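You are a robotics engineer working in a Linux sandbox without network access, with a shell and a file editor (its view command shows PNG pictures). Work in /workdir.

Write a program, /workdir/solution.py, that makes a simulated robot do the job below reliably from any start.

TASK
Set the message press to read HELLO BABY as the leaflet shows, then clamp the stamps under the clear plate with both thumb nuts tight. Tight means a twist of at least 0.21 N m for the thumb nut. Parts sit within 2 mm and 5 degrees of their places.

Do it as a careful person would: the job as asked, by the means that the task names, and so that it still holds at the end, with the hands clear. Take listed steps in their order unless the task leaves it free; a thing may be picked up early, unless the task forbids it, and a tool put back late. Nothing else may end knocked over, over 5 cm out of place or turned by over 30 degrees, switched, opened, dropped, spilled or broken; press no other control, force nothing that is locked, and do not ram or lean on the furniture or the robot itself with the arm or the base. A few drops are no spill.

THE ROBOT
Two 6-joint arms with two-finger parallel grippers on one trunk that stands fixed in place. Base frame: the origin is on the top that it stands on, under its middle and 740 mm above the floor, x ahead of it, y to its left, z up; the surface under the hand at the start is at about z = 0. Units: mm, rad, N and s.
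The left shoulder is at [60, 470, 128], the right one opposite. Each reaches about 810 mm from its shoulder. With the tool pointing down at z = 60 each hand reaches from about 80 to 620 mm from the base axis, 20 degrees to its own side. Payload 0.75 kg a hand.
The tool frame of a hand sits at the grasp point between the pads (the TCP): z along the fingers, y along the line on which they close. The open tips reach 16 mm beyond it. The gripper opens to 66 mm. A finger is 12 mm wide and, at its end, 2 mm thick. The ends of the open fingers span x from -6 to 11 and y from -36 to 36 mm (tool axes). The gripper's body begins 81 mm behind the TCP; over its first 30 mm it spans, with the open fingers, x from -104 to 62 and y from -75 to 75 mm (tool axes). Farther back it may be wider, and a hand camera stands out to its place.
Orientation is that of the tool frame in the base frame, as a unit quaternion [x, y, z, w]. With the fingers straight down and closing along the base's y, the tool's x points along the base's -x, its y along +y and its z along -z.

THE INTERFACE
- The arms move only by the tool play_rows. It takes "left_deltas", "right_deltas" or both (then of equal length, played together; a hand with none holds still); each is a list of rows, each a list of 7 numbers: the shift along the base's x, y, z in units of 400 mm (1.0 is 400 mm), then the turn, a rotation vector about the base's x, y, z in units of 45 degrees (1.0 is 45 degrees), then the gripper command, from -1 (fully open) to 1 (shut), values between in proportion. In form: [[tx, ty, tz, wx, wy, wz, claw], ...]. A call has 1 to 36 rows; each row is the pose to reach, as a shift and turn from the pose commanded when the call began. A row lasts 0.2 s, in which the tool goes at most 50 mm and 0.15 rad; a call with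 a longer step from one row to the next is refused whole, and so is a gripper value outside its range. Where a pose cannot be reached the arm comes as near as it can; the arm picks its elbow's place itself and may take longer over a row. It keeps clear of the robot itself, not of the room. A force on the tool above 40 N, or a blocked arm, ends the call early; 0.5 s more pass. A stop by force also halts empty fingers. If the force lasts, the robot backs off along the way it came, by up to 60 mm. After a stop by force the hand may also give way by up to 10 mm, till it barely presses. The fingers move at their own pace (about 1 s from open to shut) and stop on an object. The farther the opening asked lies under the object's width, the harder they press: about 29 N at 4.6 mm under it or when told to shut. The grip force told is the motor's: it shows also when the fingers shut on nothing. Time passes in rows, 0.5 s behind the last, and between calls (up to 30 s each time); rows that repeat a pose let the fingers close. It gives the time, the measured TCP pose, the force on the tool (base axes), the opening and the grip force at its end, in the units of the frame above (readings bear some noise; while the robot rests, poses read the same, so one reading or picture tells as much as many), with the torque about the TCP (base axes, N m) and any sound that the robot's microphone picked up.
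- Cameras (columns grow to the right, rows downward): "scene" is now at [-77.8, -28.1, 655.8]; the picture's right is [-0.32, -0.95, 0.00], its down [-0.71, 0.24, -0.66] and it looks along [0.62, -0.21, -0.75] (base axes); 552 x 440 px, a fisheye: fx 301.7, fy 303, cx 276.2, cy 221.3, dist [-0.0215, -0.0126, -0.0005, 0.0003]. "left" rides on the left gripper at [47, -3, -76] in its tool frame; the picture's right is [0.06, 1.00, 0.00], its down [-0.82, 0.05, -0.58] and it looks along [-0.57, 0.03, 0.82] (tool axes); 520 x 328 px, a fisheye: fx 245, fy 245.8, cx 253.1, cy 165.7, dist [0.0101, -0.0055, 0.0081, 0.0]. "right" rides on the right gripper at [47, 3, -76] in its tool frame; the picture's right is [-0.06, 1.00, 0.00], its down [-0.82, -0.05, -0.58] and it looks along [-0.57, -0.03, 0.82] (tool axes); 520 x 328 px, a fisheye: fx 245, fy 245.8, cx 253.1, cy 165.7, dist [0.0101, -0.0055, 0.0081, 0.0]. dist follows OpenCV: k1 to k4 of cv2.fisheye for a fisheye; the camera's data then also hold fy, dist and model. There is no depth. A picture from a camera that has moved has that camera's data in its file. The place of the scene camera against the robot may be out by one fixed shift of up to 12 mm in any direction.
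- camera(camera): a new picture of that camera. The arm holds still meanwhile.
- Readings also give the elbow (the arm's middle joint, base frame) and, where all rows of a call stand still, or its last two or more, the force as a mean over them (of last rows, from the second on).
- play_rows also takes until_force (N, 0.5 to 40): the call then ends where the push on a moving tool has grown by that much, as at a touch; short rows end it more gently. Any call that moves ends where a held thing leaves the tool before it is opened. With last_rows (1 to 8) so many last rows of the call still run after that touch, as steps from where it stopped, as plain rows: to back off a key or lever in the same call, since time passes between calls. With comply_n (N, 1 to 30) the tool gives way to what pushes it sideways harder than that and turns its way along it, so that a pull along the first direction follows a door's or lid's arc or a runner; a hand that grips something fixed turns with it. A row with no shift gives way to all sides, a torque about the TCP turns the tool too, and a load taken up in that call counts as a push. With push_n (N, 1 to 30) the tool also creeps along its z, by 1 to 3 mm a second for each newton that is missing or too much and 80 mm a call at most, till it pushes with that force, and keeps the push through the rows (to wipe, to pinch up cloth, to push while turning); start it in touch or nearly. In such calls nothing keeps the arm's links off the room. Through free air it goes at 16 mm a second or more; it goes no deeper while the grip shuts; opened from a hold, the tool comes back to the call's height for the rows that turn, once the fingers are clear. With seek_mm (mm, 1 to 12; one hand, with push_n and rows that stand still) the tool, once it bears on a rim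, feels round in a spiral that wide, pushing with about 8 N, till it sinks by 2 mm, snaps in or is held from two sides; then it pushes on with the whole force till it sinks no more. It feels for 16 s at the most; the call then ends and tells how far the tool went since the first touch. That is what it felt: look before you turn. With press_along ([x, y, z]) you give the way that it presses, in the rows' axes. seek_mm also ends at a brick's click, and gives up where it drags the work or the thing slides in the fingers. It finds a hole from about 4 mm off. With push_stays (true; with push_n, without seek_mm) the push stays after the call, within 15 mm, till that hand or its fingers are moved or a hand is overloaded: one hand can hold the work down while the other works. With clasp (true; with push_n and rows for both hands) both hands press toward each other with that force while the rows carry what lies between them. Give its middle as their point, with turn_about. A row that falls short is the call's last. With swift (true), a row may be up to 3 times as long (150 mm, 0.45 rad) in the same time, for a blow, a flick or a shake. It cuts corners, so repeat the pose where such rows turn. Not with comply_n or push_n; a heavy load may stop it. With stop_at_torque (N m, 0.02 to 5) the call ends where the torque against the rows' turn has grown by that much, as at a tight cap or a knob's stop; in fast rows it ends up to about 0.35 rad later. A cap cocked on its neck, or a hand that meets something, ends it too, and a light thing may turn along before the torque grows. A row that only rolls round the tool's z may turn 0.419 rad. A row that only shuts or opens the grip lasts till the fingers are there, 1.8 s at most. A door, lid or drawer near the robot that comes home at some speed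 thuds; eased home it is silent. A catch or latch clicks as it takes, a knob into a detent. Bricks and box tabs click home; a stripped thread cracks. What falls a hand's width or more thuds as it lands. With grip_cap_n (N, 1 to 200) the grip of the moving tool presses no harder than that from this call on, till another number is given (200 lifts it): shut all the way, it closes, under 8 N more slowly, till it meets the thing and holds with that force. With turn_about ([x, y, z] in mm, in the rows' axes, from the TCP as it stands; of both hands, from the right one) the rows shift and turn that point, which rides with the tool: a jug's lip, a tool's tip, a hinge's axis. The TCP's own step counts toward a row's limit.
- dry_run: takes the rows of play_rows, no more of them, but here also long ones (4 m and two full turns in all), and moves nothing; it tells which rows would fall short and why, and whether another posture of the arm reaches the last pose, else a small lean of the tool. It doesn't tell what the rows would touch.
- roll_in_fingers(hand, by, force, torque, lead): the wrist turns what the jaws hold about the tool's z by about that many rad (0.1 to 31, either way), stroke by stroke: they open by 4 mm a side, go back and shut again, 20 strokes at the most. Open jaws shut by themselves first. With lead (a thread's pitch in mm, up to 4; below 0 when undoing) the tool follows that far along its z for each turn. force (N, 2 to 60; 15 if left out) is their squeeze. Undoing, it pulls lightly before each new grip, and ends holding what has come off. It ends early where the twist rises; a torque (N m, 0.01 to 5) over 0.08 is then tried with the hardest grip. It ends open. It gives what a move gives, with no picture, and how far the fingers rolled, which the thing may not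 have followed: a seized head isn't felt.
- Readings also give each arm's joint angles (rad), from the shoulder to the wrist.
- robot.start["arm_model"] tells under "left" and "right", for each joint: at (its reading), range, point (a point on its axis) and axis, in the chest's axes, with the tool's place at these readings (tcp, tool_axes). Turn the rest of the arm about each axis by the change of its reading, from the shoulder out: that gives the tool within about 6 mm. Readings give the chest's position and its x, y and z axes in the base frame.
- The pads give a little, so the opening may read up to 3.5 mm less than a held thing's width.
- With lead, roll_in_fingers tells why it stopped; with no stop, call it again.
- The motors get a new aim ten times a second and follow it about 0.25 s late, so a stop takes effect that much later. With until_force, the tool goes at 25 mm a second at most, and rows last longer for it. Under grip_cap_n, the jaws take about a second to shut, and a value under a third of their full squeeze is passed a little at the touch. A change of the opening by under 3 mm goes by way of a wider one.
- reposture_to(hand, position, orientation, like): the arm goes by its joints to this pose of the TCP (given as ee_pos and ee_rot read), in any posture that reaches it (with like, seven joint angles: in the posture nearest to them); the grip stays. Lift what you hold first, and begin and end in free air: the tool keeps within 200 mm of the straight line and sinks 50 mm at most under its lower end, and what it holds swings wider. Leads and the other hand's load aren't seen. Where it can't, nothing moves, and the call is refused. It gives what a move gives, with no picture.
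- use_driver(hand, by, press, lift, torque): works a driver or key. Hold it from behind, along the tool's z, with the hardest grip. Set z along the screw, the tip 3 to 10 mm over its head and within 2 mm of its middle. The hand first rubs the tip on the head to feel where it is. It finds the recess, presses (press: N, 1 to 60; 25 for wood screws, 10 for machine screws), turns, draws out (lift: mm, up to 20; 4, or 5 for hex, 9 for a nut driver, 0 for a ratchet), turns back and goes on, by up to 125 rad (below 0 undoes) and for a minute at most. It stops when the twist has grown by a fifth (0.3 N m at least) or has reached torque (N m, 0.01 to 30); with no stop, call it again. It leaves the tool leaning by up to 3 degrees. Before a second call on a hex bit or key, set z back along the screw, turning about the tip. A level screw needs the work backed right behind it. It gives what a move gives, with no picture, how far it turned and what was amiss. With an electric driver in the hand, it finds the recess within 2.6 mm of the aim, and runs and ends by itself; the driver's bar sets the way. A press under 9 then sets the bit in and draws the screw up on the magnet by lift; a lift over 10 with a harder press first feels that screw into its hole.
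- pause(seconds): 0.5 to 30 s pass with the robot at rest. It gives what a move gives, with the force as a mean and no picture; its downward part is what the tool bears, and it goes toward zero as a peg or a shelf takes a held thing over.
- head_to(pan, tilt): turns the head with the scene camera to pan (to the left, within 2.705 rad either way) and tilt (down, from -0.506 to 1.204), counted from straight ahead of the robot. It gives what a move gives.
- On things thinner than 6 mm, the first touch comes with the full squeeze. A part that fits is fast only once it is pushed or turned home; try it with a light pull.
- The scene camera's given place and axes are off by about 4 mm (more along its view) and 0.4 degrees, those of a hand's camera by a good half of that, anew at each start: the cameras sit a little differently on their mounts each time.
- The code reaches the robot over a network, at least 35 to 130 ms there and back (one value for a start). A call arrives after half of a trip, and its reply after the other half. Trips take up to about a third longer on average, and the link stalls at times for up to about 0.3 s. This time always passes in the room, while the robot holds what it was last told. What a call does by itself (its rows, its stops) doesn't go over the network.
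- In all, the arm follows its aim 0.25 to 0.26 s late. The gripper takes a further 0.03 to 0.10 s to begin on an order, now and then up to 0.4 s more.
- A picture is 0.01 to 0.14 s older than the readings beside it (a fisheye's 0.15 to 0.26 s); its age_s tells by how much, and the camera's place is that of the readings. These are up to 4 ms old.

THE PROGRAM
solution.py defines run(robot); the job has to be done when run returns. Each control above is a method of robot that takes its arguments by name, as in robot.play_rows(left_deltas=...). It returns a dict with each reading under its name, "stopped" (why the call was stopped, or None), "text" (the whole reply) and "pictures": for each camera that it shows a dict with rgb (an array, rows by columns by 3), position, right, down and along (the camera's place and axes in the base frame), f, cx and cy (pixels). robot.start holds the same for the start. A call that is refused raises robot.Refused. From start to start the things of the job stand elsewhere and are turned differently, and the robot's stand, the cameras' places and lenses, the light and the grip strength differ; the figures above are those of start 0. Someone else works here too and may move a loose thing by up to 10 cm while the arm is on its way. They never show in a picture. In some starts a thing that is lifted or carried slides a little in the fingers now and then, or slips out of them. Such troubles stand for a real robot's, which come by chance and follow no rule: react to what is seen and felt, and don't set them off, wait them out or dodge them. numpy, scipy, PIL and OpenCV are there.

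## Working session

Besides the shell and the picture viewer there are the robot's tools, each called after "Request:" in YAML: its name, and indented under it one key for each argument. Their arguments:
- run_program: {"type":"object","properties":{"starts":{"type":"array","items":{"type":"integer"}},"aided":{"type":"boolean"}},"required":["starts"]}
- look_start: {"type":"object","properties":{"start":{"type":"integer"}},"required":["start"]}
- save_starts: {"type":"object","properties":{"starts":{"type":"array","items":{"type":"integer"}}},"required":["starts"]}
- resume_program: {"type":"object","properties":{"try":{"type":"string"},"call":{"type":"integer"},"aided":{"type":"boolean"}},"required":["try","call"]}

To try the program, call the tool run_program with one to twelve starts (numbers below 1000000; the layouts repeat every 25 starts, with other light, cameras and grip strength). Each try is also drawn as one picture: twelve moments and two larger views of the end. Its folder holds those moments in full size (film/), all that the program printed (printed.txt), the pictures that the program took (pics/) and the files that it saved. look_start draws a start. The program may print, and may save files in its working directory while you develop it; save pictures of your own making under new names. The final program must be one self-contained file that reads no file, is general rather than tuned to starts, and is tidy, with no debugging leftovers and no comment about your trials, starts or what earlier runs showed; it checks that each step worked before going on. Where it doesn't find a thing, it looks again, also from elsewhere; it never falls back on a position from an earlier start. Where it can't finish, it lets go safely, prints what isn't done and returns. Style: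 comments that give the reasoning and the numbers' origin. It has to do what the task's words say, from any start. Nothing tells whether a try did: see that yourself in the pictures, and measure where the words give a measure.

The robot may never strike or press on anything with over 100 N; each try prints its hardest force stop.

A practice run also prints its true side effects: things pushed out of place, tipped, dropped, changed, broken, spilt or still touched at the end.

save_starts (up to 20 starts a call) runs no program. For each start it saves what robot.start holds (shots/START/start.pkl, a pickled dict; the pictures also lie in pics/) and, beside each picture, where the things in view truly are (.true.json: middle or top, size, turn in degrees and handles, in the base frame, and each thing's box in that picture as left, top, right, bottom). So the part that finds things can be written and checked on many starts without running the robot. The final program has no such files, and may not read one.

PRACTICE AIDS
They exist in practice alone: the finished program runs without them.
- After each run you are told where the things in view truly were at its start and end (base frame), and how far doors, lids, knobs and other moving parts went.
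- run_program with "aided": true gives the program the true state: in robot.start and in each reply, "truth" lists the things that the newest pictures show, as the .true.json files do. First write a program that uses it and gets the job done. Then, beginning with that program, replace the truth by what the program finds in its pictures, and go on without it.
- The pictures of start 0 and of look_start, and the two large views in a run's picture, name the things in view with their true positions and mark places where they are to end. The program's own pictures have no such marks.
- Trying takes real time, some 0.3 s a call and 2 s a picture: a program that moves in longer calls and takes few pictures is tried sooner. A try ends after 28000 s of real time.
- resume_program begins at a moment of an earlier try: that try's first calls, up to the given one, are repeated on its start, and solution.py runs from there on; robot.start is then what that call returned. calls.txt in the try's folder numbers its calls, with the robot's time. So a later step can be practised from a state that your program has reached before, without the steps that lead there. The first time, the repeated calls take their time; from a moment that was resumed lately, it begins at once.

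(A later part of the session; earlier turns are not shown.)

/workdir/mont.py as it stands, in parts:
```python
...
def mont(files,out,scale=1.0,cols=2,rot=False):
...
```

Request:
run_program:
  starts: [146,147,148,149,150,151,152,153,154,155,156,157]

```text
start 146: the program ran to its end; ended at 818 s after 504 calls; force stops 0; side effects: none; picture: runs/031_start146/film.png
truly, at the start (base frame, mm): letter b stamp middle [398.0, 127.0, 11.0], turned -8.0 degrees; letter o stamp middle [346.0, 107.0, 11.0], turned 144.0 degrees; letter y stamp middle [348.0, 509.0, 11.0], turned -64.0 degrees; letter l stamp middle [370.0, 183.0, 11.0], turned -159.0 degrees; letter a stamp middle [435.0, 392.0, 11.0], turned -100.0 degrees; letter e stamp middle [326.0, -75.0, 11.0], turned 144.0 degrees; letter l stamp middle [213.0, -279.0, 11.0], turned 118.0 degrees; letter h stamp middle [362.0, 32.0, 11.0], turned -72.0 degrees; letter b stamp middle [453.0, -77.0, 11.0], turned -110.0 degrees; clamp plate middle [364.0, 365.0, 18.0], turned -90.0 degrees; thumb nut middle [363.0, -158.0, 8.0], turned 81.0 degrees; thumb nut middle [114.0, -20.0, 8.0], turned 90.0 degrees; letter r stamp middle [262.0, -67.0, 15.0], turned -90.0 degrees; letter v stamp middle [208.0, -115.0, 15.0], turned -90.0 degrees; press frame middle [245.0, 120.0, 28.0], turned -90.0 degrees; leaflet middle [585.0, 64.0, 133.0], turned -90.0 degrees
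truly, at the end (base frame, mm): letter b stamp middle [224.0, 159.0, 22.0], turned -90.0 degrees; letter o stamp middle [267.0, 69.0, 22.0], turned 90.0 degrees; letter y stamp middle [223.0, 82.0, 22.0], turned -90.0 degrees; letter l stamp middle [267.0, 120.0, 22.0], turned -90.0 degrees; letter a stamp middle [223.0, 133.0, 22.0], turned -90.0 degrees; letter e stamp middle [267.0, 146.0, 22.0], turned -90.0 degrees; letter l stamp middle [267.0, 94.0, 22.0], turned -90.0 degrees; letter h stamp middle [267.0, 172.0, 22.0], turned -90.0 degrees; letter b stamp middle [223.0, 107.0, 22.0], turned -91.0 degrees; clamp plate middle [245.0, 120.0, 51.0], turned -90.0 degrees; thumb nut middle [245.0, 36.0, 46.0], turned 95.0 degrees; thumb nut middle [246.0, 204.0, 46.0], turned 5.0 degrees; letter f stamp middle [208.0, 307.0, 15.0], turned -90.0 degrees; press frame middle [245.0, 120.0, 28.0], turned -90.0 degrees; letter v stamp middle [208.0, -115.0, 15.0], turned -90.0 degrees
the nut at y = 84 withstands 0.42 N m
the nut at y = -84 withstands 0.45 N m
the nut at y = -84 withstands 0.47 N m
the nut at y = 84 withstands 0.44 N m
The press reads HELLO BABY, and both nuts are tight.

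start 147: the program ran to its end; ended at 861 s after 493 calls; force stops 0; side effects: none; picture: runs/031_start147/film.png
truly, at the start (base frame, mm): letter b stamp middle [161.0, 11.0, 11.0], turned -39.0 degrees; letter o stamp middle [248.0, 333.0, 11.0], turned 180.0 degrees; letter y stamp middle [90.0, 254.0, 11.0], turned -89.0 degrees; letter l stamp middle [150.0, 126.0, 11.0], turned -81.0 degrees; letter a stamp middle [468.0, 9.0, 11.0], turned 79.0 degrees; letter e stamp middle [474.0, -98.0, 11.0], turned -19.0 degrees; letter l stamp middle [157.0, -266.0, 11.0], turned -95.0 degrees; letter h stamp middle [400.0, -259.0, 11.0], turned -99.0 degrees; letter b stamp middle [55.0, -89.0, 11.0], turned 95.0 degrees; clamp plate middle [462.0, 255.0, 18.0], turned 176.0 degrees; thumb nut middle [126.0, -130.0, 8.0], turned -66.0 degrees; thumb nut middle [416.0, -74.0, 8.0], turned -151.0 degrees; letter f stamp middle [258.0, 157.0, 15.0], turned -90.0 degrees; letter r stamp middle [312.0, -217.0, 15.0], turned -90.0 degrees; press frame middle [295.0, -30.0, 28.0], turned -90.0 degrees; letter v stamp middle [258.0, -265.0, 15.0], turned -90.0 degrees
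truly, at the end (base frame, mm): letter b stamp middle [273.0, 8.0, 22.0], turned -90.0 degrees; letter o stamp middle [316.0, -82.0, 22.0], turned -90.0 degrees; letter y stamp middle [273.0, -69.0, 22.0], turned -90.0 degrees; letter l stamp middle [317.0, -56.0, 22.0], turned -90.0 degrees; letter a stamp middle [273.0, -18.0, 22.0], turned -90.0 degrees; letter e stamp middle [317.0, -5.0, 22.0], turned -90.0 degrees; letter l stamp middle [317.0, -31.0, 22.0], turned -90.0 degrees; letter h stamp middle [317.0, 20.0, 22.0], turned -90.0 degrees; letter b stamp middle [273.0, -43.0, 22.0], turned -90.0 degrees; clamp plate middle [295.0, -31.0, 51.0], turned 90.0 degrees; thumb nut middle [296.0, 54.0, 46.0], turned -43.0 degrees; thumb nut middle [294.0, -114.0, 46.0], turned 96.0 degrees; letter v stamp middle [258.0, -265.0, 15.0], turned -90.0 degrees; letter r stamp middle [312.0, -217.0, 15.0], turned -90.0 degrees; letter f stamp middle [258.0, 157.0, 15.0], turned -90.0 degrees
the nut at y = 84 withstands 0.51 N m
the nut at y = -84 withstands 0.39 N m
the nut at y = -84 withstands 0.40 N m
the nut at y = 84 withstands 0.41 N m
The press reads HELLO BABY, and both nuts are tight.

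start 148: the program ran to its end; ended at 907 s after 585 calls; force stops 0; side effects: none; picture: runs/031_start148/film.png
truly, at the start (base frame, mm): letter b stamp middle [328.0, 334.0, 11.0], turned 16.0 degrees; letter o stamp middle [94.0, 48.0, 11.0], turned -133.0 degrees; letter y stamp middle [431.0, 320.0, 11.0], turned 143.0 degrees; letter l stamp middle [119.0, 215.0, 11.0], turned 10.0 degrees; letter a stamp middle [455.0, -60.0, 11.0], turned 46.0 degrees; letter e stamp middle [414.0, -281.0, 11.0], turned -173.0 degrees; letter l stamp middle [168.0, -16.0, 11.0], turned -45.0 degrees; letter h stamp middle [55.0, -196.0, 11.0], turned 94.0 degrees; letter b stamp middle [399.0, -216.0, 11.0], turned -119.0 degrees; clamp plate middle [436.0, 117.0, 18.0], turned -69.0 degrees; thumb nut middle [112.0, -310.0, 8.0], turned -67.0 degrees; thumb nut middle [469.0, -122.0, 8.0], turned -124.0 degrees; press frame middle [295.0, -30.0, 28.0], turned -90.0 degrees; letter f stamp middle [258.0, 157.0, 15.0], turned -90.0 degrees; letter r stamp middle [312.0, -217.0, 15.0], turned -90.0 degrees; letter v stamp middle [258.0, -265.0, 15.0], turned -90.0 degrees
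truly, at the end (base frame, mm): letter b stamp middle [272.0, -42.0, 22.0], turned -90.0 degrees; letter o stamp middle [316.0, -81.0, 22.0], turned -90.0 degrees; letter y stamp middle [273.0, -68.0, 22.0], turned -90.0 degrees; letter l stamp middle [316.0, -55.0, 22.0], turned -90.0 degrees; letter a stamp middle [272.0, -16.0, 22.0], turned -90.0 degrees; letter e stamp middle [316.0, -4.0, 22.0], turned -90.0 degrees; letter l stamp middle [317.0, -30.0, 22.0], turned -91.0 degrees; letter h stamp middle [317.0, 22.0, 22.0], turned 90.0 degrees; letter b stamp middle [273.0, 9.0, 22.0], turned -90.0 degrees; clamp plate middle [294.0, -29.0, 51.0], turned 90.0 degrees; thumb nut middle [295.0, 54.0, 46.0], turned 5.0 degrees; thumb nut middle [170.0, 65.0, 13.0], turned 91.0 degrees; letter v stamp middle [258.0, -265.0, 15.0], turned -90.0 degrees; letter r stamp middle [312.0, -217.0, 15.0], turned -90.0 degrees; letter f stamp middle [258.0, 157.0, 15.0], turned -90.0 degrees
the nut is not seen in its place
the nut is no longer where it was
the nut at y = 84 withstands 0.45 N m
Not done: no nut was found. The steps after that one are not done either.

start 149: the program ran to its end; ended at 990 s after 535 calls; force stops 0; side effects: none; picture: runs/031_start149/film.png
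truly, at the start (base frame, mm): letter b stamp middle [406.0, -20.0, 11.0], turned 70.0 degrees; letter o stamp middle [128.0, 140.0, 11.0], turned 165.0 degrees; letter y stamp middle [177.0, 177.0, 11.0], turned 96.0 degrees; letter l stamp middle [568.0, 284.0, 11.0], turned -179.0 degrees; letter a stamp middle [76.0, 294.0, 11.0], turned 109.0 degrees; letter e stamp middle [467.0, -134.0, 11.0], turned 60.0 degrees; letter l stamp middle [201.0, -254.0, 11.0], turned 147.0 degrees; letter h stamp middle [445.0, 40.0, 11.0], turned -87.0 degrees; letter b stamp middle [79.0, -62.0, 11.0], turned 137.0 degrees; clamp plate middle [419.0, 245.0, 18.0], turned -78.0 degrees; thumb nut middle [261.0, -343.0, 8.0], turned -72.0 degrees; thumb nut middle [450.0, -256.0, 8.0], turned -153.0 degrees; letter r stamp middle [312.0, -117.0, 15.0], turned -90.0 degrees; letter v stamp middle [258.0, -165.0, 15.0], turned -90.0 degrees; press frame middle [295.0, 70.0, 28.0], turned -90.0 degrees; letter f stamp middle [258.0, 257.0, 15.0], turned -90.0 degrees
truly, at the end (base frame, mm): letter b stamp middle [272.0, 57.0, 22.0], turned -90.0 degrees; letter o stamp middle [316.0, 18.0, 22.0], turned 90.0 degrees; letter y stamp middle [273.0, 31.0, 22.0], turned -90.0 degrees; letter l stamp middle [317.0, 69.0, 22.0], turned -90.0 degrees; letter a stamp middle [272.0, 82.0, 22.0], turned -90.0 degrees; letter e stamp middle [317.0, 95.0, 22.0], turned -90.0 degrees; letter l stamp middle [316.0, 44.0, 22.0], turned -90.0 degrees; letter h stamp middle [317.0, 121.0, 22.0], turned 90.0 degrees; letter b stamp middle [273.0, 108.0, 22.0], turned -90.0 degrees; clamp plate middle [294.0, 69.0, 51.0], turned -90.0 degrees; thumb nut middle [295.0, 153.0, 46.0], turned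 -128.0 degrees; thumb nut middle [294.0, -15.0, 46.0], turned -175.0 degrees; letter f stamp middle [258.0, 257.0, 15.0], turned -90.0 degrees; letter v stamp middle [258.0, -165.0, 15.0], turned -90.0 degrees; letter r stamp middle [312.0, -117.0, 15.0], turned -90.0 degrees
the stamp E lies too deep in the fingers
the nut at y = 84 withstands 0.50 N m
the right arm was stopped: stopped in row 10 (right hand): the torque grew by the amount asked; the commanded pose is now the measured one
the nut at y = -84 withstands 0.44 N m
the nut at y = -84 withstands 0.42 N m
the nut at y = 84 withstands 0.40 N m
The press reads HELLO BABY, and both nuts are tight.

start 150: the program ran to its end; ended at 1010 s after 631 calls; force stops 0; side effects: none; picture: runs/031_start150/film.png
truly, at the start (base frame, mm): letter b stamp middle [380.0, 38.0, 11.0], turned -23.0 degrees; letter o stamp middle [370.0, -45.0, 12.0], turned -19.0 degrees; letter y stamp middle [420.0, -79.0, 11.0], turned 75.0 degrees; letter l stamp middle [80.0, 79.0, 11.0], turned -13.0 degrees; letter a stamp middle [478.0, 152.0, 11.0], turned 36.0 degrees; letter e stamp middle [463.0, -173.0, 11.0], turned 138.0 degrees; letter l stamp middle [386.0, -210.0, 11.0], turned 56.0 degrees; letter h stamp middle [203.0, -487.0, 11.0], turned -114.0 degrees; letter b stamp middle [179.0, -151.0, 11.0], turned 93.0 degrees; clamp plate middle [250.0, 292.0, 18.0], turned -10.0 degrees; thumb nut middle [427.0, -324.0, 8.0], turned -52.0 degrees; thumb nut middle [470.0, -422.0, 8.0], turned 123.0 degrees; press frame middle [295.0, -130.0, 28.0], turned -90.0 degrees; letter f stamp middle [258.0, 57.0, 15.0], turned -90.0 degrees; letter r stamp middle [312.0, -317.0, 15.0], turned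 -90.0 degrees; letter v stamp middle [258.0, -365.0, 15.0], turned -90.0 degrees
truly, at the end (base frame, mm): letter b stamp middle [272.0, -143.0, 22.0], turned -90.0 degrees; letter o stamp middle [316.0, -182.0, 22.0], turned 89.0 degrees; letter y stamp middle [272.0, -169.0, 22.0], turned -90.0 degrees; letter l stamp middle [316.0, -131.0, 22.0], turned -90.0 degrees; letter a stamp middle [273.0, -118.0, 22.0], turned -90.0 degrees; letter e stamp middle [317.0, -105.0, 22.0], turned -90.0 degrees; letter l stamp middle [316.0, -156.0, 22.0], turned -90.0 degrees; letter h stamp middle [317.0, -79.0, 22.0], turned -91.0 degrees; letter b stamp middle [273.0, -92.0, 22.0], turned -90.0 degrees; clamp plate middle [294.0, -131.0, 51.0], turned 90.0 degrees; thumb nut middle [294.0, -214.0, 46.0], turned -41.0 degrees; thumb nut middle [295.0, -46.0, 46.0], turned 143.0 degrees; letter v stamp middle [258.0, -365.0, 15.0], turned -90.0 degrees; letter r stamp middle [312.0, -317.0, 15.0], turned -90.0 degrees; press frame middle [295.0, -130.0, 28.0], turned -90.0 degrees
the nut at y = 84 withstands 0.39 N m
the nut at y = -84 withstands 0.40 N m
the nut at y = -84 withstands 0.42 N m
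the nut at y = 84 withstands 0.43 N m
The press reads HELLO BABY, and both nuts are tight.

start 151: the program ran to its end; ended at 942 s after 567 calls; force stops 0; side effects: none; picture: runs/031_start151/film.png
truly, at the start (base frame, mm): letter b stamp middle [147.0, 184.0, 11.0], turned 147.0 degrees; letter o stamp middle [464.0, -83.0, 11.0], turned 81.0 degrees; letter y stamp middle [479.0, 82.0, 11.0], turned -96.0 degrees; letter l stamp middle [109.0, 87.0, 11.0], turned -92.0 degrees; letter a stamp middle [457.0, -30.0, 11.0], turned 83.0 degrees; letter e stamp middle [181.0, -379.0, 11.0], turned 116.0 degrees; letter l stamp middle [141.0, -245.0, 11.0], turned 64.0 degrees; letter h stamp middle [456.0, -125.0, 11.0], turned -103.0 degrees; letter b stamp middle [404.0, -381.0, 11.0], turned 76.0 degrees; clamp plate middle [470.0, 205.0, 18.0], turned 6.0 degrees; thumb nut middle [387.0, -316.0, 8.0], turned 130.0 degrees; thumb nut middle [408.0, -213.0, 8.0], turned 55.0 degrees; press frame middle [295.0, -130.0, 28.0], turned -90.0 degrees; letter f stamp middle [258.0, 57.0, 15.0], turned -90.0 degrees; letter r stamp middle [312.0, -317.0, 15.0], turned -90.0 degrees; letter v stamp middle [258.0, -365.0, 15.0], turned -90.0 degrees
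truly, at the end (base frame, mm): letter b stamp middle [272.0, -144.0, 22.0], turned -90.0 degrees; letter o stamp middle [317.0, -182.0, 22.0], turned 90.0 degrees; letter y stamp middle [272.0, -169.0, 22.0], turned -90.0 degrees; letter l stamp middle [316.0, -131.0, 22.0], turned -90.0 degrees; letter a stamp middle [273.0, -118.0, 22.0], turned -90.0 degrees; letter e stamp middle [316.0, -105.0, 22.0], turned -90.0 degrees; letter l stamp middle [316.0, -156.0, 22.0], turned -90.0 degrees; letter h stamp middle [317.0, -80.0, 22.0], turned -90.0 degrees; letter b stamp middle [273.0, -92.0, 22.0], turned -90.0 degrees; clamp plate middle [294.0, -131.0, 51.0], turned -90.0 degrees; thumb nut middle [294.0, -215.0, 46.0], turned 95.0 degrees; thumb nut middle [295.0, -47.0, 46.0], turned 46.0 degrees; letter v stamp middle [258.0, -365.0, 15.0], turned -90.0 degrees; letter r stamp middle [312.0, -317.0, 15.0], turned -90.0 degrees; press frame middle [295.0, -131.0, 28.0], turned -90.0 degrees
the stamp B is no longer where it was
the nut at y = 84 withstands 0.42 N m
the nut at y = -84 withstands 0.46 N m
the nut at y = -84 withstands 0.42 N m
the nut at y = 84 withstands 0.42 N m
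The press reads HELLO BABY, and both nuts are tight.

start 152: the program ran to its end; ended at 1068 s after 612 calls; force stops 0; side effects: none; picture: runs/031_start152/film.png
truly, at the start (base frame, mm): letter b stamp middle [253.0, 43.0, 11.0], turned 154.0 degrees; letter o stamp middle [270.0, 110.0, 11.0], turned 128.0 degrees; letter y stamp middle [327.0, 42.0, 11.0], turned -104.0 degrees; letter l stamp middle [254.0, 319.0, 11.0], turned 106.0 degrees; letter a stamp middle [20.0, 180.0, 11.0], turned 8.0 degrees; letter e stamp middle [368.0, -304.0, 11.0], turned -128.0 degrees; letter l stamp middle [259.0, -58.0, 11.0], turned 119.0 degrees; letter h stamp middle [-77.0, -162.0, 11.0], turned -31.0 degrees; letter b stamp middle [294.0, -115.0, 11.0], turned 172.0 degrees; clamp plate middle [330.0, 245.0, 18.0], turned 90.0 degrees; thumb nut middle [-15.0, -135.0, 8.0], turned 33.0 degrees; thumb nut middle [323.0, -40.0, 8.0], turned 26.0 degrees; press frame middle [145.0, -30.0, 28.0], turned -90.0 degrees; leaflet middle [512.0, -85.0, 133.0], turned -89.0 degrees; letter f stamp middle [108.0, 157.0, 15.0], turned -90.0 degrees; letter r stamp middle [162.0, -217.0, 15.0], turned -90.0 degrees
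truly, at the end (base frame, mm): letter b stamp middle [123.0, 9.0, 22.0], turned -90.0 degrees; letter o stamp middle [166.0, -81.0, 22.0], turned -90.0 degrees; letter y stamp middle [123.0, -68.0, 22.0], turned -90.0 degrees; letter l stamp middle [167.0, -55.0, 22.0], turned -90.0 degrees; letter a stamp middle [123.0, -17.0, 22.0], turned -90.0 degrees; letter e stamp middle [167.0, -4.0, 22.0], turned -90.0 degrees; letter l stamp middle [167.0, -30.0, 22.0], turned -90.0 degrees; letter h stamp middle [167.0, 21.0, 22.0], turned -90.0 degrees; letter b stamp middle [123.0, -43.0, 22.0], turned -90.0 degrees; clamp plate middle [145.0, -30.0, 51.0], turned 90.0 degrees; thumb nut middle [144.0, -114.0, 46.0], turned 95.0 degrees; thumb nut middle [146.0, 54.0, 46.0], turned 97.0 degrees; letter v stamp middle [108.0, -265.0, 15.0], turned -90.0 degrees; letter r stamp middle [162.0, -217.0, 15.0], turned -90.0 degrees; letter f stamp middle [108.0, 157.0, 15.0], turned -90.0 degrees
the stamp H is no longer where it was
the nut at y = 84 withstands 0.41 N m
the nut at y = -84 withstands 0.41 N m
the nut at y = -84 withstands 0.44 N m
the nut at y = 84 withstands 0.48 N m
The press reads HELLO BABY, and both nuts are tight.

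start 153: the program ran to its end; ended at 954 s after 539 calls; force stops 0; side effects: none; picture: runs/031_start153/film.png
truly, at the start (base frame, mm): letter b stamp middle [334.0, 188.0, 11.0], turned 134.0 degrees; letter o stamp middle [86.0, 134.0, 11.0], turned 86.0 degrees; letter y stamp middle [244.0, 166.0, 11.0], turned -4.0 degrees; letter l stamp middle [365.0, 52.0, 11.0], turned -81.0 degrees; letter a stamp middle [61.0, 302.0, 11.0], turned -178.0 degrees; letter e stamp middle [420.0, 71.0, 11.0], turned 131.0 degrees; letter l stamp middle [224.0, -371.0, 11.0], turned -122.0 degrees; letter h stamp middle [423.0, -121.0, 11.0], turned -29.0 degrees; letter b stamp middle [420.0, -216.0, 11.0], turned 134.0 degrees; clamp plate middle [451.0, 362.0, 18.0], turned 121.0 degrees; thumb nut middle [80.0, -174.0, 8.0], turned 144.0 degrees; thumb nut middle [311.0, -299.0, 8.0], turned 5.0 degrees; letter f stamp middle [208.0, 207.0, 15.0], turned -90.0 degrees; press frame middle [245.0, 20.0, 28.0], turned -90.0 degrees; letter r stamp middle [262.0, -167.0, 15.0], turned -90.0 degrees; letter v stamp middle [208.0, -215.0, 15.0], turned -90.0 degrees
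truly, at the end (base frame, mm): letter b stamp middle [223.0, 58.0, 22.0], turned -90.0 degrees; letter o stamp middle [266.0, -31.0, 22.0], turned 90.0 degrees; letter y stamp middle [223.0, -19.0, 22.0], turned -90.0 degrees; letter l stamp middle [267.0, 19.0, 22.0], turned -90.0 degrees; letter a stamp middle [223.0, 33.0, 22.0], turned -90.0 degrees; letter e stamp middle [267.0, 45.0, 22.0], turned -90.0 degrees; letter l stamp middle [267.0, -6.0, 22.0], turned -90.0 degrees; letter h stamp middle [267.0, 70.0, 22.0], turned -90.0 degrees; letter b stamp middle [223.0, 7.0, 22.0], turned -90.0 degrees; clamp plate middle [245.0, 19.0, 51.0], turned 90.0 degrees; thumb nut middle [246.0, 104.0, 46.0], turned 96.0 degrees; thumb nut middle [244.0, -64.0, 46.0], turned -84.0 degrees; letter v stamp middle [208.0, -215.0, 15.0], turned -90.0 degrees; letter f stamp middle [208.0, 207.0, 15.0], turned -90.0 degrees; letter r stamp middle [262.0, -167.0, 15.0], turned -90.0 degrees
the nut at y = 84 withstands 0.42 N m
the nut at y = -84 withstands 0.46 N m
the nut at y = -84 withstands 0.41 N m
the nut at y = 84 withstands 0.39 N m
The press reads HELLO BABY, and both nuts are tight.

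start 154: the program ran to its end; ended at 901 s after 549 calls; force stops 0; side effects: none; picture: runs/031_start154/film.png
truly, at the start (base frame, mm): letter b stamp middle [423.0, -48.0, 11.0], turned -116.0 degrees; letter o stamp middle [416.0, -172.0, 11.0], turned 34.0 degrees; letter y stamp middle [75.0, 70.0, 11.0], turned -4.0 degrees; letter l stamp middle [252.0, 216.0, 11.0], turned -156.0 degrees; letter a stamp middle [483.0, 33.0, 11.0], turned -13.0 degrees; letter e stamp middle [283.0, 10.0, 11.0], turned -139.0 degrees; letter l stamp middle [487.0, -229.0, 11.0], turned -123.0 degrees; letter h stamp middle [128.0, -204.0, 11.0], turned 60.0 degrees; letter b stamp middle [234.0, -487.0, 11.0], turned -151.0 degrees; clamp plate middle [405.0, 119.0, 18.0], turned -85.0 degrees; thumb nut middle [497.0, -86.0, 8.0], turned -93.0 degrees; thumb nut middle [194.0, -288.0, 8.0], turned -105.0 degrees; press frame middle [295.0, -130.0, 28.0], turned -90.0 degrees; letter f stamp middle [258.0, 57.0, 15.0], turned -90.0 degrees; letter r stamp middle [312.0, -317.0, 15.0], turned -90.0 degrees; letter v stamp middle [258.0, -365.0, 15.0], turned -90.0 degrees
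truly, at the end (base frame, mm): letter b stamp middle [273.0, -91.0, 22.0], turned -90.0 degrees; letter o stamp middle [317.0, -181.0, 22.0], turned 90.0 degrees; letter y stamp middle [273.0, -168.0, 22.0], turned -90.0 degrees; letter l stamp middle [317.0, -155.0, 22.0], turned -90.0 degrees; letter a stamp middle [273.0, -117.0, 22.0], turned -90.0 degrees; letter e stamp middle [317.0, -104.0, 22.0], turned -90.0 degrees; letter l stamp middle [317.0, -130.0, 22.0], turned -90.0 degrees; letter h stamp middle [317.0, -79.0, 22.0], turned 90.0 degrees; letter b stamp middle [273.0, -143.0, 22.0], turned -90.0 degrees; clamp plate middle [294.0, -130.0, 51.0], turned -90.0 degrees; thumb nut middle [294.0, -214.0, 46.0], turned 95.0 degrees; thumb nut middle [295.0, -46.0, 46.0], turned -178.0 degrees; letter v stamp middle [258.0, -365.0, 15.0], turned -90.0 degrees; letter r stamp middle [312.0, -317.0, 15.0], turned -90.0 degrees; press frame middle [295.0, -130.0, 28.0], turned -90.0 degrees
the nut at y = 84 withstands 0.41 N m
the nut at y = -84 withstands 0.43 N m
the nut at y = -84 withstands 0.42 N m
the nut at y = 84 withstands 0.44 N m
The press reads HELLO BABY, and both nuts are tight.

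start 155: the program ran to its end; ended at 1019 s after 563 calls; force stops 0; side effects: none; picture: runs/031_start155/film.png
truly, at the start (base frame, mm): letter b stamp middle [1.0, 284.0, 11.0], turned -5.0 degrees; letter o stamp middle [119.0, 344.0, 11.0], turned 42.0 degrees; letter y stamp middle [249.0, 399.0, 11.0], turned 118.0 degrees; letter l stamp middle [294.0, 345.0, 11.0], turned 98.0 degrees; letter a stamp middle [316.0, -51.0, 11.0], turned 61.0 degrees; letter e stamp middle [307.0, -234.0, 11.0], turned 175.0 degrees; letter l stamp middle [201.0, -122.0, 11.0], turned 120.0 degrees; letter h stamp middle [405.0, -90.0, 11.0], turned -39.0 degrees; letter b stamp middle [3.0, -177.0, 11.0], turned -25.0 degrees; clamp plate middle [316.0, 184.0, 18.0], turned -90.0 degrees; thumb nut middle [79.0, -16.0, 8.0], turned -171.0 degrees; thumb nut middle [287.0, -175.0, 8.0], turned -142.0 degrees; letter v stamp middle [158.0, -215.0, 15.0], turned -90.0 degrees; letter r stamp middle [212.0, -167.0, 15.0], turned -90.0 degrees
truly, at the end (base frame, mm): letter b stamp middle [173.0, 59.0, 22.0], turned -90.0 degrees; letter o stamp middle [217.0, -31.0, 22.0], turned 90.0 degrees; letter y stamp middle [173.0, -18.0, 22.0], turned -90.0 degrees; letter l stamp middle [217.0, 20.0, 22.0], turned -90.0 degrees; letter a stamp middle [173.0, 33.0, 22.0], turned -90.0 degrees; letter e stamp middle [217.0, 46.0, 22.0], turned -91.0 degrees; letter l stamp middle [217.0, -6.0, 22.0], turned -90.0 degrees; letter h stamp middle [217.0, 71.0, 22.0], turned 90.0 degrees; letter b stamp middle [173.0, 8.0, 22.0], turned -90.0 degrees; clamp plate middle [195.0, 20.0, 51.0], turned -90.0 degrees; thumb nut middle [194.0, -64.0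, 46.0], turned -131.0 degrees; thumb nut middle [196.0, 104.0, 46.0], turned -84.0 degrees; letter v stamp middle [158.0, -215.0, 15.0], turned -90.0 degrees; letter f stamp middle [158.0, 207.0, 15.0], turned -90.0 degrees; letter r stamp middle [212.0, -167.0, 15.0], turned -90.0 degrees
the stamp H is no longer where it was
the stamp A lies too deep in the fingers
the nut at y = 84 withstands 0.48 N m
the nut at y = -84 withstands 0.45 N m
the nut at y = -84 withstands 0.46 N m
the nut at y = 84 withstands 0.43 N m
The press reads HELLO BABY, and both nuts are tight.

start 156: the program ran to its end; ended at 893 s after 552 calls; force stops 0; side effects: none; picture: runs/031_start156/film.png
truly, at the start (base frame, mm): letter b stamp middle [176.0, 272.0, 11.0], turned 82.0 degrees; letter o stamp middle [402.0, -35.0, 11.0], turned 129.0 degrees; letter y stamp middle [265.0, 250.0, 11.0], turned -133.0 degrees; letter l stamp middle [92.0, 59.0, 11.0], turned -87.0 degrees; letter a stamp middle [454.0, -74.0, 11.0], turned 61.0 degrees; letter e stamp middle [469.0, -371.0, 11.0], turned 165.0 degrees; letter l stamp middle [410.0, -343.0, 11.0], turned 171.0 degrees; letter h stamp middle [485.0, -426.0, 11.0], turned 72.0 degrees; letter b stamp middle [407.0, -274.0, 11.0], turned -77.0 degrees; clamp plate middle [556.0, 132.0, 18.0], turned 172.0 degrees; thumb nut middle [484.0, -181.0, 8.0], turned -106.0 degrees; thumb nut middle [403.0, -105.0, 8.0], turned -175.0 degrees; press frame middle [295.0, -130.0, 28.0], turned -90.0 degrees; letter f stamp middle [258.0, 57.0, 15.0], turned -90.0 degrees; letter r stamp middle [312.0, -317.0, 15.0], turned -90.0 degrees; letter v stamp middle [258.0, -365.0, 15.0], turned -90.0 degrees
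truly, at the end (base frame, mm): letter b stamp middle [273.0, -143.0, 22.0], turned -90.0 degrees; letter o stamp middle [317.0, -182.0, 22.0], turned 89.0 degrees; letter y stamp middle [273.0, -169.0, 22.0], turned -90.0 degrees; letter l stamp middle [317.0, -156.0, 22.0], turned -90.0 degrees; letter a stamp middle [273.0, -118.0, 22.0], turned -90.0 degrees; letter e stamp middle [317.0, -105.0, 22.0], turned -90.0 degrees; letter l stamp middle [317.0, -131.0, 22.0], turned -90.0 degrees; letter h stamp middle [317.0, -80.0, 22.0], turned 90.0 degrees; letter b stamp middle [273.0, -92.0, 22.0], turned -90.0 degrees; clamp plate middle [295.0, -131.0, 51.0], turned 90.0 degrees; thumb nut middle [295.0, -46.0, 46.0], turned -84.0 degrees; thumb nut middle [294.0, -214.0, 46.0], turned -135.0 degrees; letter v stamp middle [258.0, -365.0, 15.0], turned -90.0 degrees; letter r stamp middle [312.0, -317.0, 15.0], turned -90.0 degrees; press frame middle [295.0, -130.0, 28.0], turned -90.0 degrees
the nut at y = 84 withstands 0.39 N m
the nut is no longer where it was
the nut at y = -84 withstands 0.52 N m
the nut at y = -84 withstands 0.49 N m
the nut at y = 84 withstands 0.40 N m
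The press reads HELLO BABY, and both nuts are tight.

start 157: the program ran to its end; ended at 868 s after 544 calls; force stops 0; side effects: none; picture: runs/031_start157/film.png
truly, at the start (base frame, mm): letter b stamp middle [386.0, 44.0, 11.0], turned -100.0 degrees; letter o stamp middle [175.0, 37.0, 11.0], turned 100.0 degrees; letter y stamp middle [80.0, 86.0, 11.0], turned -115.0 degrees; letter l stamp middle [287.0, 237.0, 11.0], turned 80.0 degrees; letter a stamp middle [438.0, -89.0, 11.0], turned 67.0 degrees; letter e stamp middle [408.0, -223.0, 11.0], turned 75.0 degrees; letter l stamp middle [415.0, -367.0, 11.0], turned 131.0 degrees; letter h stamp middle [495.0, -348.0, 11.0], turned 120.0 degrees; letter b stamp middle [224.0, -485.0, 11.0], turned -123.0 degrees; clamp plate middle [438.0, 194.0, 18.0], turned -87.0 degrees; thumb nut middle [418.0, -19.0, 8.0], turned -123.0 degrees; thumb nut middle [171.0, -319.0, 8.0], turned -95.0 degrees; press frame middle [295.0, -130.0, 28.0], turned -90.0 degrees; letter f stamp middle [258.0, 57.0, 15.0], turned -90.0 degrees; letter r stamp middle [312.0, -317.0, 15.0], turned -90.0 degrees; letter v stamp middle [258.0, -365.0, 15.0], turned -90.0 degrees
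truly, at the end (base frame, mm): letter b stamp middle [273.0, -92.0, 22.0], turned -91.0 degrees; letter o stamp middle [316.0, -182.0, 22.0], turned 90.0 degrees; letter y stamp middle [272.0, -169.0, 22.0], turned -90.0 degrees; letter l stamp middle [317.0, -156.0, 22.0], turned -90.0 degrees; letter a stamp middle [273.0, -118.0, 22.0], turned -91.0 degrees; letter e stamp middle [317.0, -105.0, 22.0], turned -90.0 degrees; letter l stamp middle [317.0, -131.0, 22.0], turned -90.0 degrees; letter h stamp middle [317.0, -80.0, 22.0], turned -90.0 degrees; letter b stamp middle [273.0, -143.0, 22.0], turned -90.0 degrees; clamp plate middle [294.0, -130.0, 51.0], turned -91.0 degrees; thumb nut middle [294.0, -214.0, 46.0], turned 97.0 degrees; thumb nut middle [295.0, -46.0, 46.0], turned -134.0 degrees; letter v stamp middle [258.0, -365.0, 15.0], turned -90.0 degrees; letter r stamp middle [312.0, -317.0, 15.0], turned -90.0 degrees; press frame middle [295.0, -130.0, 28.0], turned -90.0 degrees
the nut at y = 84 withstands 0.49 N m
the nut at y = -84 withstands 0.39 N m
the nut at y = -84 withstands 0.45 N m
the nut at y = 84 withstands 0.49 N m
The press reads HELLO BABY, and both nuts are tight.
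```

```bash
cd /workdir; ls runs/031_start148; ls runs/031_start148/pics | wc -l; grep -n "" runs/031_start148/calls.txt | sed -n 395,520p | cut -c1-210
```

```text
calls.txt
film
film.png
pics
printed.txt
solution.py
416
395:395 557.1 s play_rows
396:396 557.2 s camera
397:397 558.5 s play_rows
398:398 558.6 s camera
399:399 559.9 s play_rows
400:400 560.0 s camera
401:401 561.1 s play_rows
402:402 561.2 s camera
403:403 566.8 s play_rows
404:404 568.8 s play_rows
405:405 570.4 s play_rows
406:406 570.5 s camera
407:407 575.6 s play_rows
408:408 580.2 s play_rows
409:409 581.5 s play_rows
410:410 581.5 s camera
411:411 584.3 s play_rows
412:412 585.7 s play_rows
413:413 586.9 s play_rows
414:414 588.3 s play_rows
415:415 593.7 s play_rows
416:416 595.1 s play_rows
417:417 596.8 s play_rows
418:418 600.6 s play_rows
419:419 600.7 s camera
420:420 602.2 s play_rows
421:421 603.6 s play_rows
422:422 604.8 s play_rows
423:423 606.0 s play_rows
424:424 611.4 s play_rows
425:425 612.6 s play_rows
426:426 614.2 s play_rows
427:427 618.0 s play_rows
428:428 618.2 s camera
429:429 619.7 s play_rows
430:430 621.1 s play_rows
431:431 622.1 s play_rows
432:432 623.3 s play_rows
433:433 629.4 s play_rows
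434:434 630.6 s play_rows
435:435 632.4 s play_rows
436:436 636.2 s play_rows
437:437 636.3 s camera
438:438 637.8 s play_rows
439:439 639.2 s play_rows
440:440 640.2 s play_rows
441:441 641.6 s play_rows
442:442 647.1 s play_rows
443:443 648.7 s play_rows
444:444 650.3 s play_rows
445:445 654.1 s play_rows
446:446 654.2 s camera
447:447 655.7 s play_rows
448:448 657.1 s play_rows
449:449 658.1 s play_rows
450:450 659.1 s play_rows
451:451 660.5 s play_rows
452:452 666.2 s play_rows
453:453 667.4 s play_rows
454:454 669.0 s play_rows
455:455 672.8 s play_rows
456:456 672.9 s camera
457:457 674.4 s play_rows
458:458 675.8 s play_rows
459:459 676.8 s play_rows
460:460 678.2 s play_rows
461:461 683.0 s play_rows
462:462 684.8 s play_rows
463:463 686.7 s play_rows
464:464 688.1 s play_rows
465:465 689.5 s play_rows
466:466 691.1 s play_rows
467:467 694.9 s play_rows
468:468 695.0 s camera
469:469 696.6 s play_rows
470:470 698.0 s play_rows
471:471 699.0 s play_rows
472:472 700.2 s play_rows
473:473 701.4 s play_rows
474:474 702.6 s play_rows
475:475 703.8 s play_rows
476:476 705.0 s play_rows
477:477 706.4 s play_rows
478:478 707.8 s play_rows
479:479 709.2 s play_rows
480:480 710.9 s play_rows
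481:481 714.9 s play_rows
482:482 716.0 s head_to
483:483 716.2 s camera
484:484 722.0 s play_rows
485:485 723.2 s play_rows
486:486 723.2 s camera
487:487 726.6 s play_rows
488:488 728.2 s play_rows
489:489 728.3 s camera
490:490 731.5 s play_rows
491:491 733.1 s play_rows
492:492 733.2 s camera
493:493 739.0 s play_rows
494:494 740.5 s head_to
495:495 740.5 s camera
496:496 742.7 s head_to
497:497 742.8 s camera
498:498 747.3 s play_rows
499:499 747.5 s camera
500:500 749.8 s play_rows
501:501 749.9 s camera
502:502 754.4 s play_rows
503:503 758.3 s play_rows
504:504 758.4 s camera
505:505 760.7 s play_rows
506:506 760.8 s camera
507:507 764.6 s play_rows
508:508 764.7 s camera
509:509 770.4 s play_rows
510:510 770.5 s camera
511:511 773.2 s play_rows
512:512 773.3 s camera
513:513 779.0 s play_rows
514:514 779.1 s camera
515:515 782.2 s play_rows
516:516 782.3 s camera
517:517 784.8 s play_rows
518:518 784.9 s camera
519:519 788.0 s play_rows
520:520 788.1 s camera
```

View /workdir/runs/031_start148/film.png

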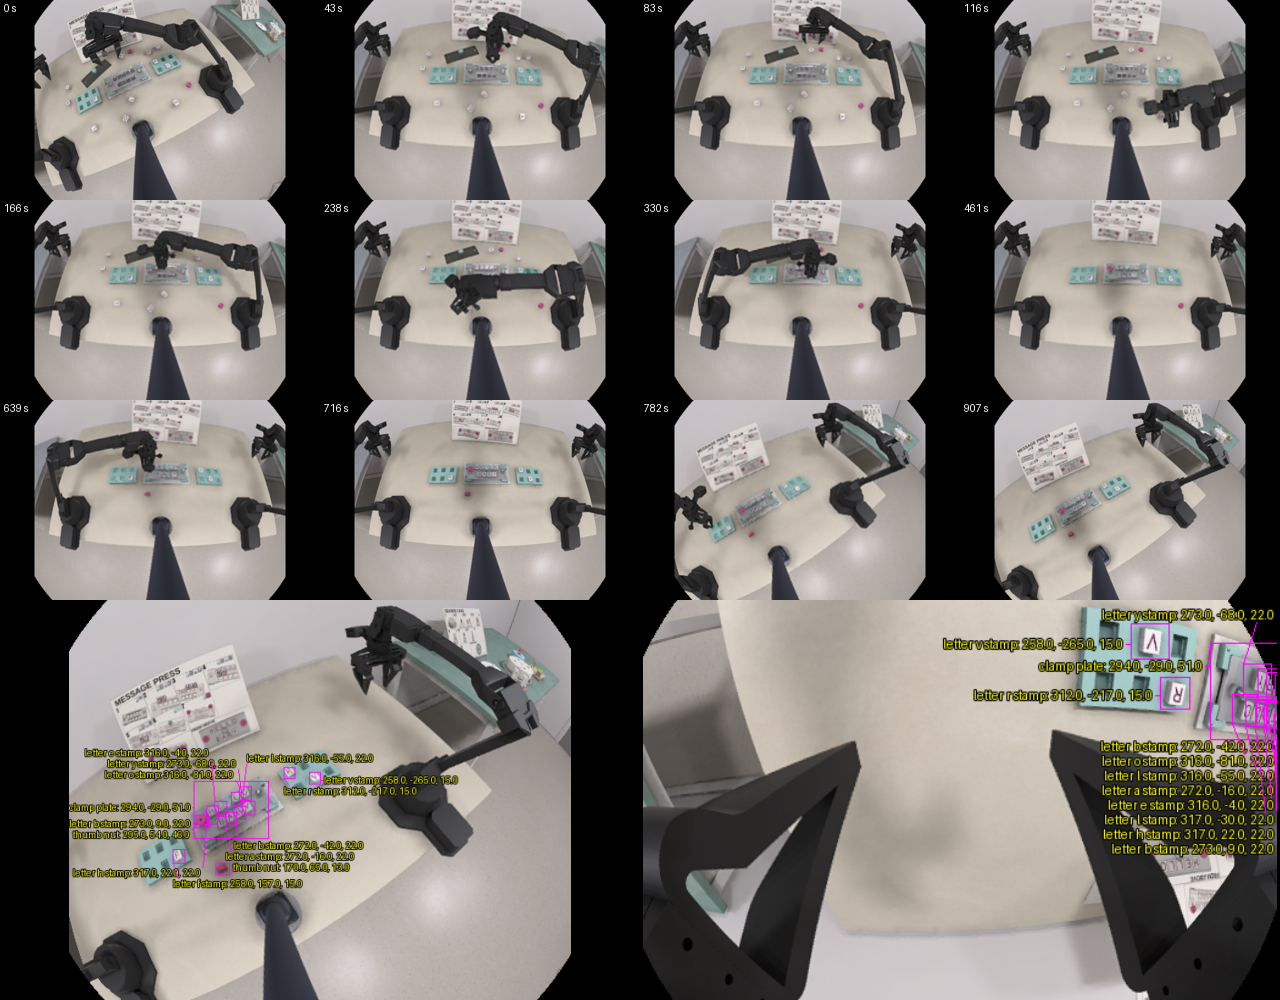

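```bash
cd /workdir; sed -n 318,410p runs/031_start148/calls.txt | tr '\n' ';' | sed 's/play_rows/P/g; s/camera/CAM/g'; echo; ls runs/031_start148/pics | grep png | tail -95 | tr '\n' ' '; cat mont.py
```

```text
318 470.2 s CAM;319 472.6 s P;320 472.7 s CAM;321 474.6 s P;322 474.7 s CAM;323 476.6 s P;324 477.9 s P;325 477.9 s CAM;326 480.3 s P;327 481.7 s P;328 481.8 s CAM;329 484.9 s P;330 485.0 s CAM;331 489.9 s P;332 491.2 s P;333 491.3 s CAM;334 493.2 s P;335 493.3 s CAM;336 494.4 s P;337 496.0 s P;338 498.0 s P;339 498.1 s CAM;340 500.2 s P;341 500.3 s CAM;342 504.7 s P;343 508.8 s P;344 510.6 s P;345 510.7 s CAM;346 512.2 s P;347 513.6 s P;348 514.8 s P;349 516.2 s P;350 517.8 s P;351 517.9 s CAM;352 523.1 s P;353 524.5 s P;354 524.6 s CAM;355 526.1 s P;356 526.2 s CAM;357 527.5 s P;358 527.6 s CAM;359 529.3 s P;360 529.4 s CAM;361 530.9 s P;362 531.0 s CAM;363 532.3 s P;364 532.4 s CAM;365 534.1 s P;366 534.2 s CAM;367 535.8 s P;368 535.9 s CAM;369 537.2 s P;370 537.3 s CAM;371 539.0 s P;372 539.1 s CAM;373 540.6 s P;374 540.7 s CAM;375 542.0 s P;376 542.1 s CAM;377 543.4 s P;378 543.5 s CAM;379 544.8 s P;380 544.9 s CAM;381 546.5 s P;382 546.6 s CAM;383 548.2 s P;384 548.3 s CAM;385 549.5 s P;386 549.6 s CAM;387 550.9 s P;388 551.0 s CAM;389 552.3 s P;390 552.4 s CAM;391 554.1 s P;392 554.2 s CAM;393 555.7 s P;394 555.8 s CAM;395 557.1 s P;396 557.2 s CAM;397 558.5 s P;398 558.6 s CAM;399 559.9 s P;400 560.0 s CAM;401 561.1 s P;402 561.2 s CAM;403 566.8 s P;404 568.8 s P;405 570.4 s P;406 570.5 s CAM;407 575.6 s P;408 580.2 s P;409 581.5 s P;410 581.5 s CAM;
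346_right.png 348_right.png 352_right.png 356_left.png 358_left.png 360_left.png 362_left.png 365_left.png 368_left.png 370_left.png 374_left.png 376_left.png 380_left.png 382_left.png 386_right.png 393_right.png 396_right.png 398_right.png 400_right.png 402_right.png 404_right.png 406_right.png 408_right.png 410_right.png 412_right.png 414_right.png 416_right.png 418_right.png 420_right.png 423_right.png 425_right.png 427_right.png 429_right.png 431_right.png 433_right.png 435_right.png 437_right.png 439_right.png 441_right.png 443_right.png 445_right.png 449_right.png 454_left.png 463_left.png 473_left.png 482_left.png 492_left.png 502_left.png 515_left.png 531_scene.png 534_left.png 537_left.png 540_left.png 543_scene.png 545_scene.png 547_right.png 549_right.png 552_left.png 554_left.png 556_left.png 558_left.png 560_left.png 562_left.png 565_left.png 567_left.png 569_left.png 571_left.png 573_left.png 575_left.png 577_left.png 580_right.png 582_right.png 584_right.png 586_right.png 589_right.png 591_right.png 593_right.png 595_right.png 597_right.png 599_right.png 601_right.png 603_right.png 605_right.png 608_right.png 611_right.png 613_right.png 618_left.png 620_left.png 622_left.png 624_left.png 626_left.png 628_left.png 630_left.png 633_left.png 635_left.png import sys,cv2,numpy as np
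def mont(files,out,scale=1.0,cols=2,rot=False):
    ims=[]
    for f in files:
        im=cv2.imread(f) if isinstance(f,str) else f
        if rot: im=im[::-1,::-1]
        im=cv2.resize(im,None,fx=scale,fy=scale,interpolation=cv2.INTER_CUBIC)
        if isinstance(f,str): cv2.putText(im,f.split('/')[-1][:-4],(3,14),0,0.5,(0,255,255),1)
        ims.append(im)
    H=max(i.shape[0] for i in ims);W=max(i.shape[1] for i in ims)
    rows=(len(ims)+cols-1)//cols
    M=np.zeros((rows*H,cols*W,3),np.uint8)
    for k,i in enumerate(ims): M[k//cols*H:k//cols*H+i.shape[0],k%cols*W:k%cols*W+i.shape[1]]=i
    cv2.imwrite(out,M)
if __name__=='__main__':
    mont(sys.argv[5:],sys.argv[1],float(sys.argv[2]),int(sys.argv[3]),sys.argv[4]=='r')
```

```bash
cd /workdir; P=runs/031_start148/pics; ls $P | grep png | tail -112 | head -20 | tr '\n' ' '; python mont.py v/a.png 0.75 4 n $(ls $P/*.png | awk -F/ '{n=$NF+0; if (n>=318 && n<=382) print}')
```

```text
293_left.png 295_left.png 297_left.png 299_left.png 301_left.png 305_left.png 308_right.png 313_left.png 318_left.png 320_left.png 322_left.png 324_left.png 326_left.png 330_left.png 334_right.png 341_right.png 344_right.png 346_right.png 348_right.png 352_right.png 
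```

View /workdir/v/a.png

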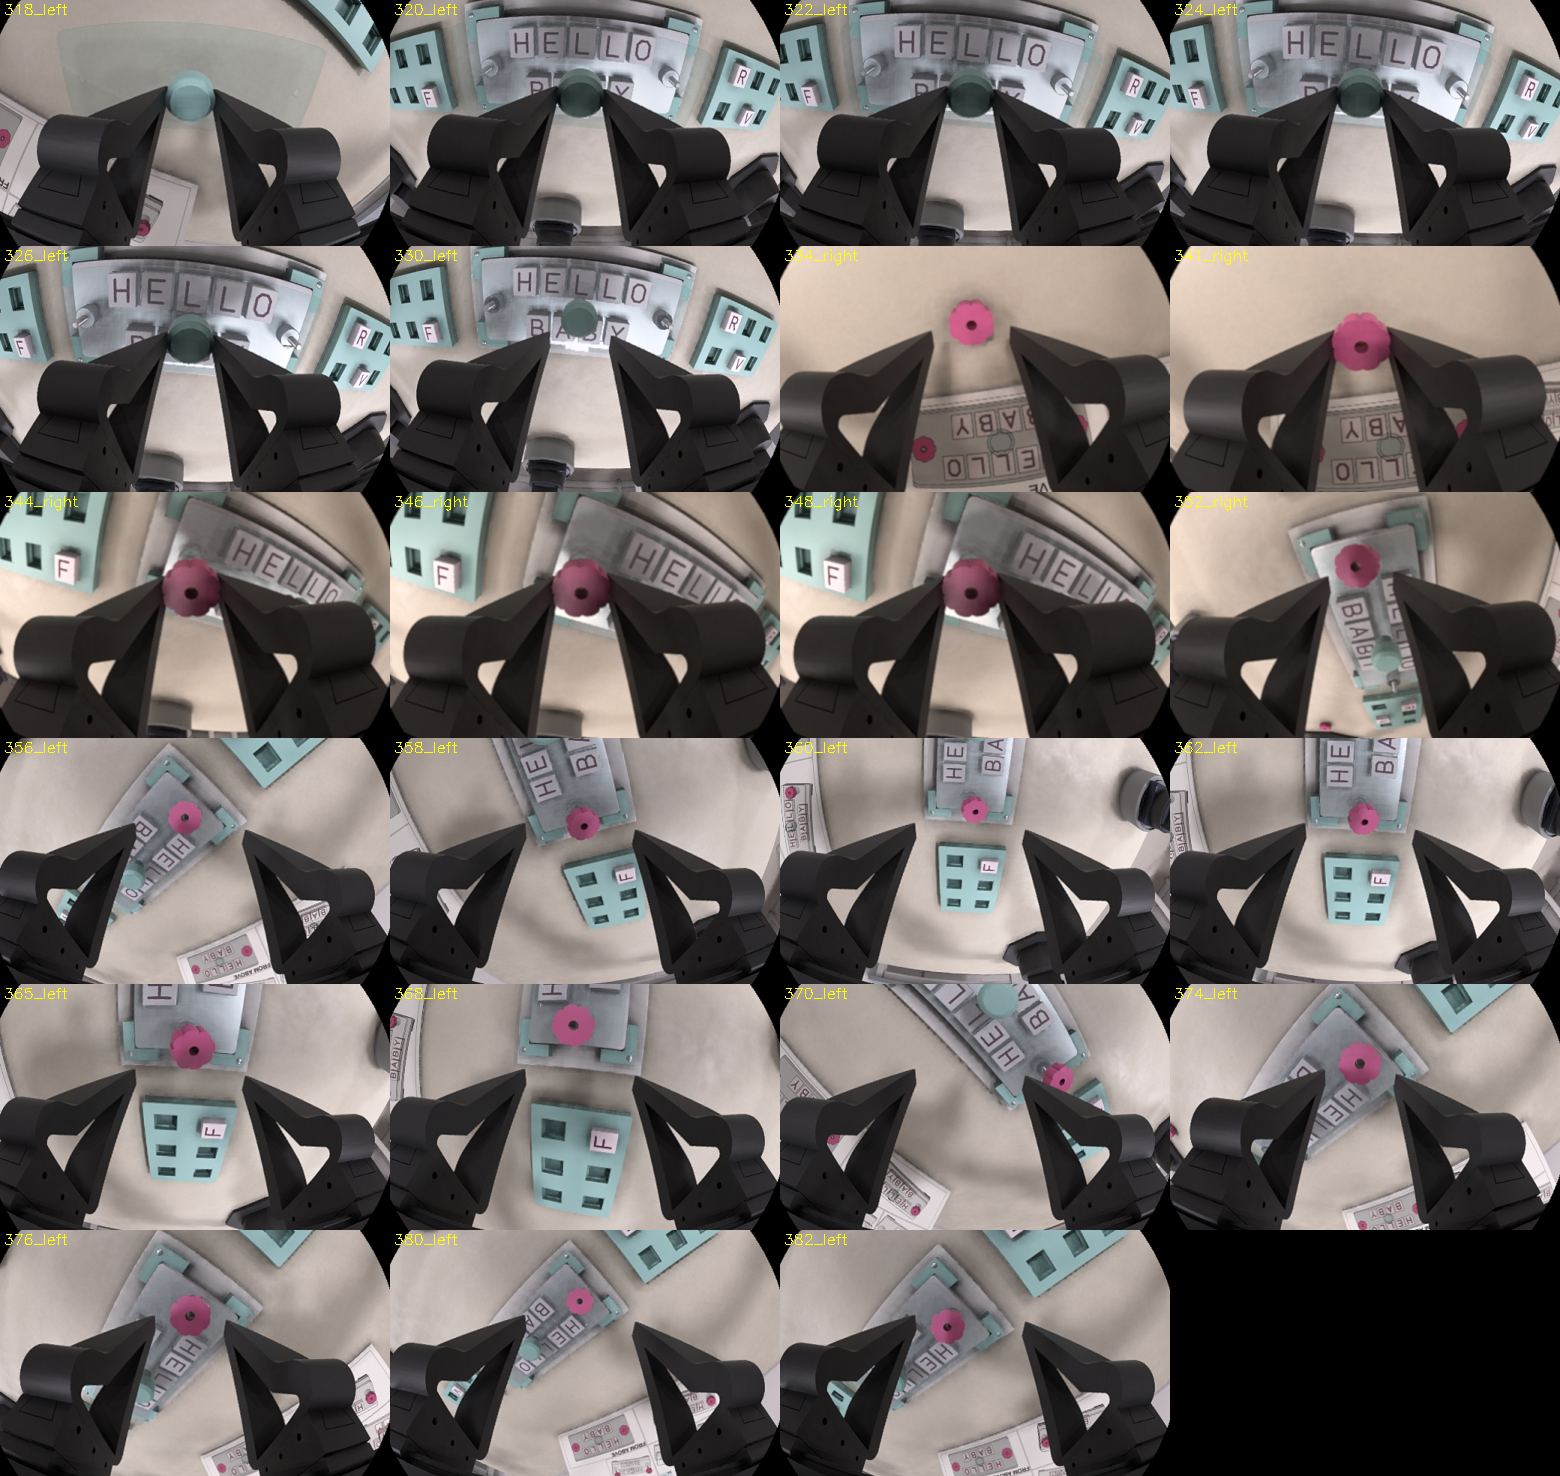

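```bash
cd /workdir; P=runs/031_start148/pics; cat > an63.py <<'E'
import cv2,numpy as np,sys
from mont import mont
P='runs/031_start148/pics/'
ims=[]
for n in ['348_right','352_right','356_left','358_left','360_left','362_left','365_left','368_left','370_left','374_left','376_left','380_left','382_left','454_left','463_left','473_left']:
    im=cv2.imread(P+n+'.png');f=im.astype(float)
    pink=cv2.GaussianBlur(((f[...,2]-f[...,1])>55).astype(np.float32),(0,0),8)
    y,x=np.unravel_index(pink.argmax(),pink.shape)
    c=cv2.copyMakeBorder(im,60,60,60,60,0)[y:y+120,x:x+120]
    c=cv2.resize(c,None,fx=3.2,fy=3.2,interpolation=cv2.INTER_CUBIC);cv2.putText(c,n,(3,14),0,.5,(0,255,255),1);ims.append(c)
mont(ims,'v/b.png',1,4)
E
python an63.py; python mont.py v/a.png 0.6 5 n $(ls $P/*.png | awk -F/ '{n=$NF+0; if (n>=386 && n<=540) print}'); cat $P/352_right.json
```

```text
{"position": [305.0, 97.9, 173.9], "right": [0.9732, -0.23, 0.0004], "down": [-0.1869, -0.7901, 0.5837], "along": [-0.1339, -0.5682, -0.8119], "f": 245.0, "cx": 253.1, "cy": 165.7, "fy": 245.8, "dist": [0.0101, -0.0055, 0.0081, 0.0], "model": "fisheye", "age_s": 0.241}
```

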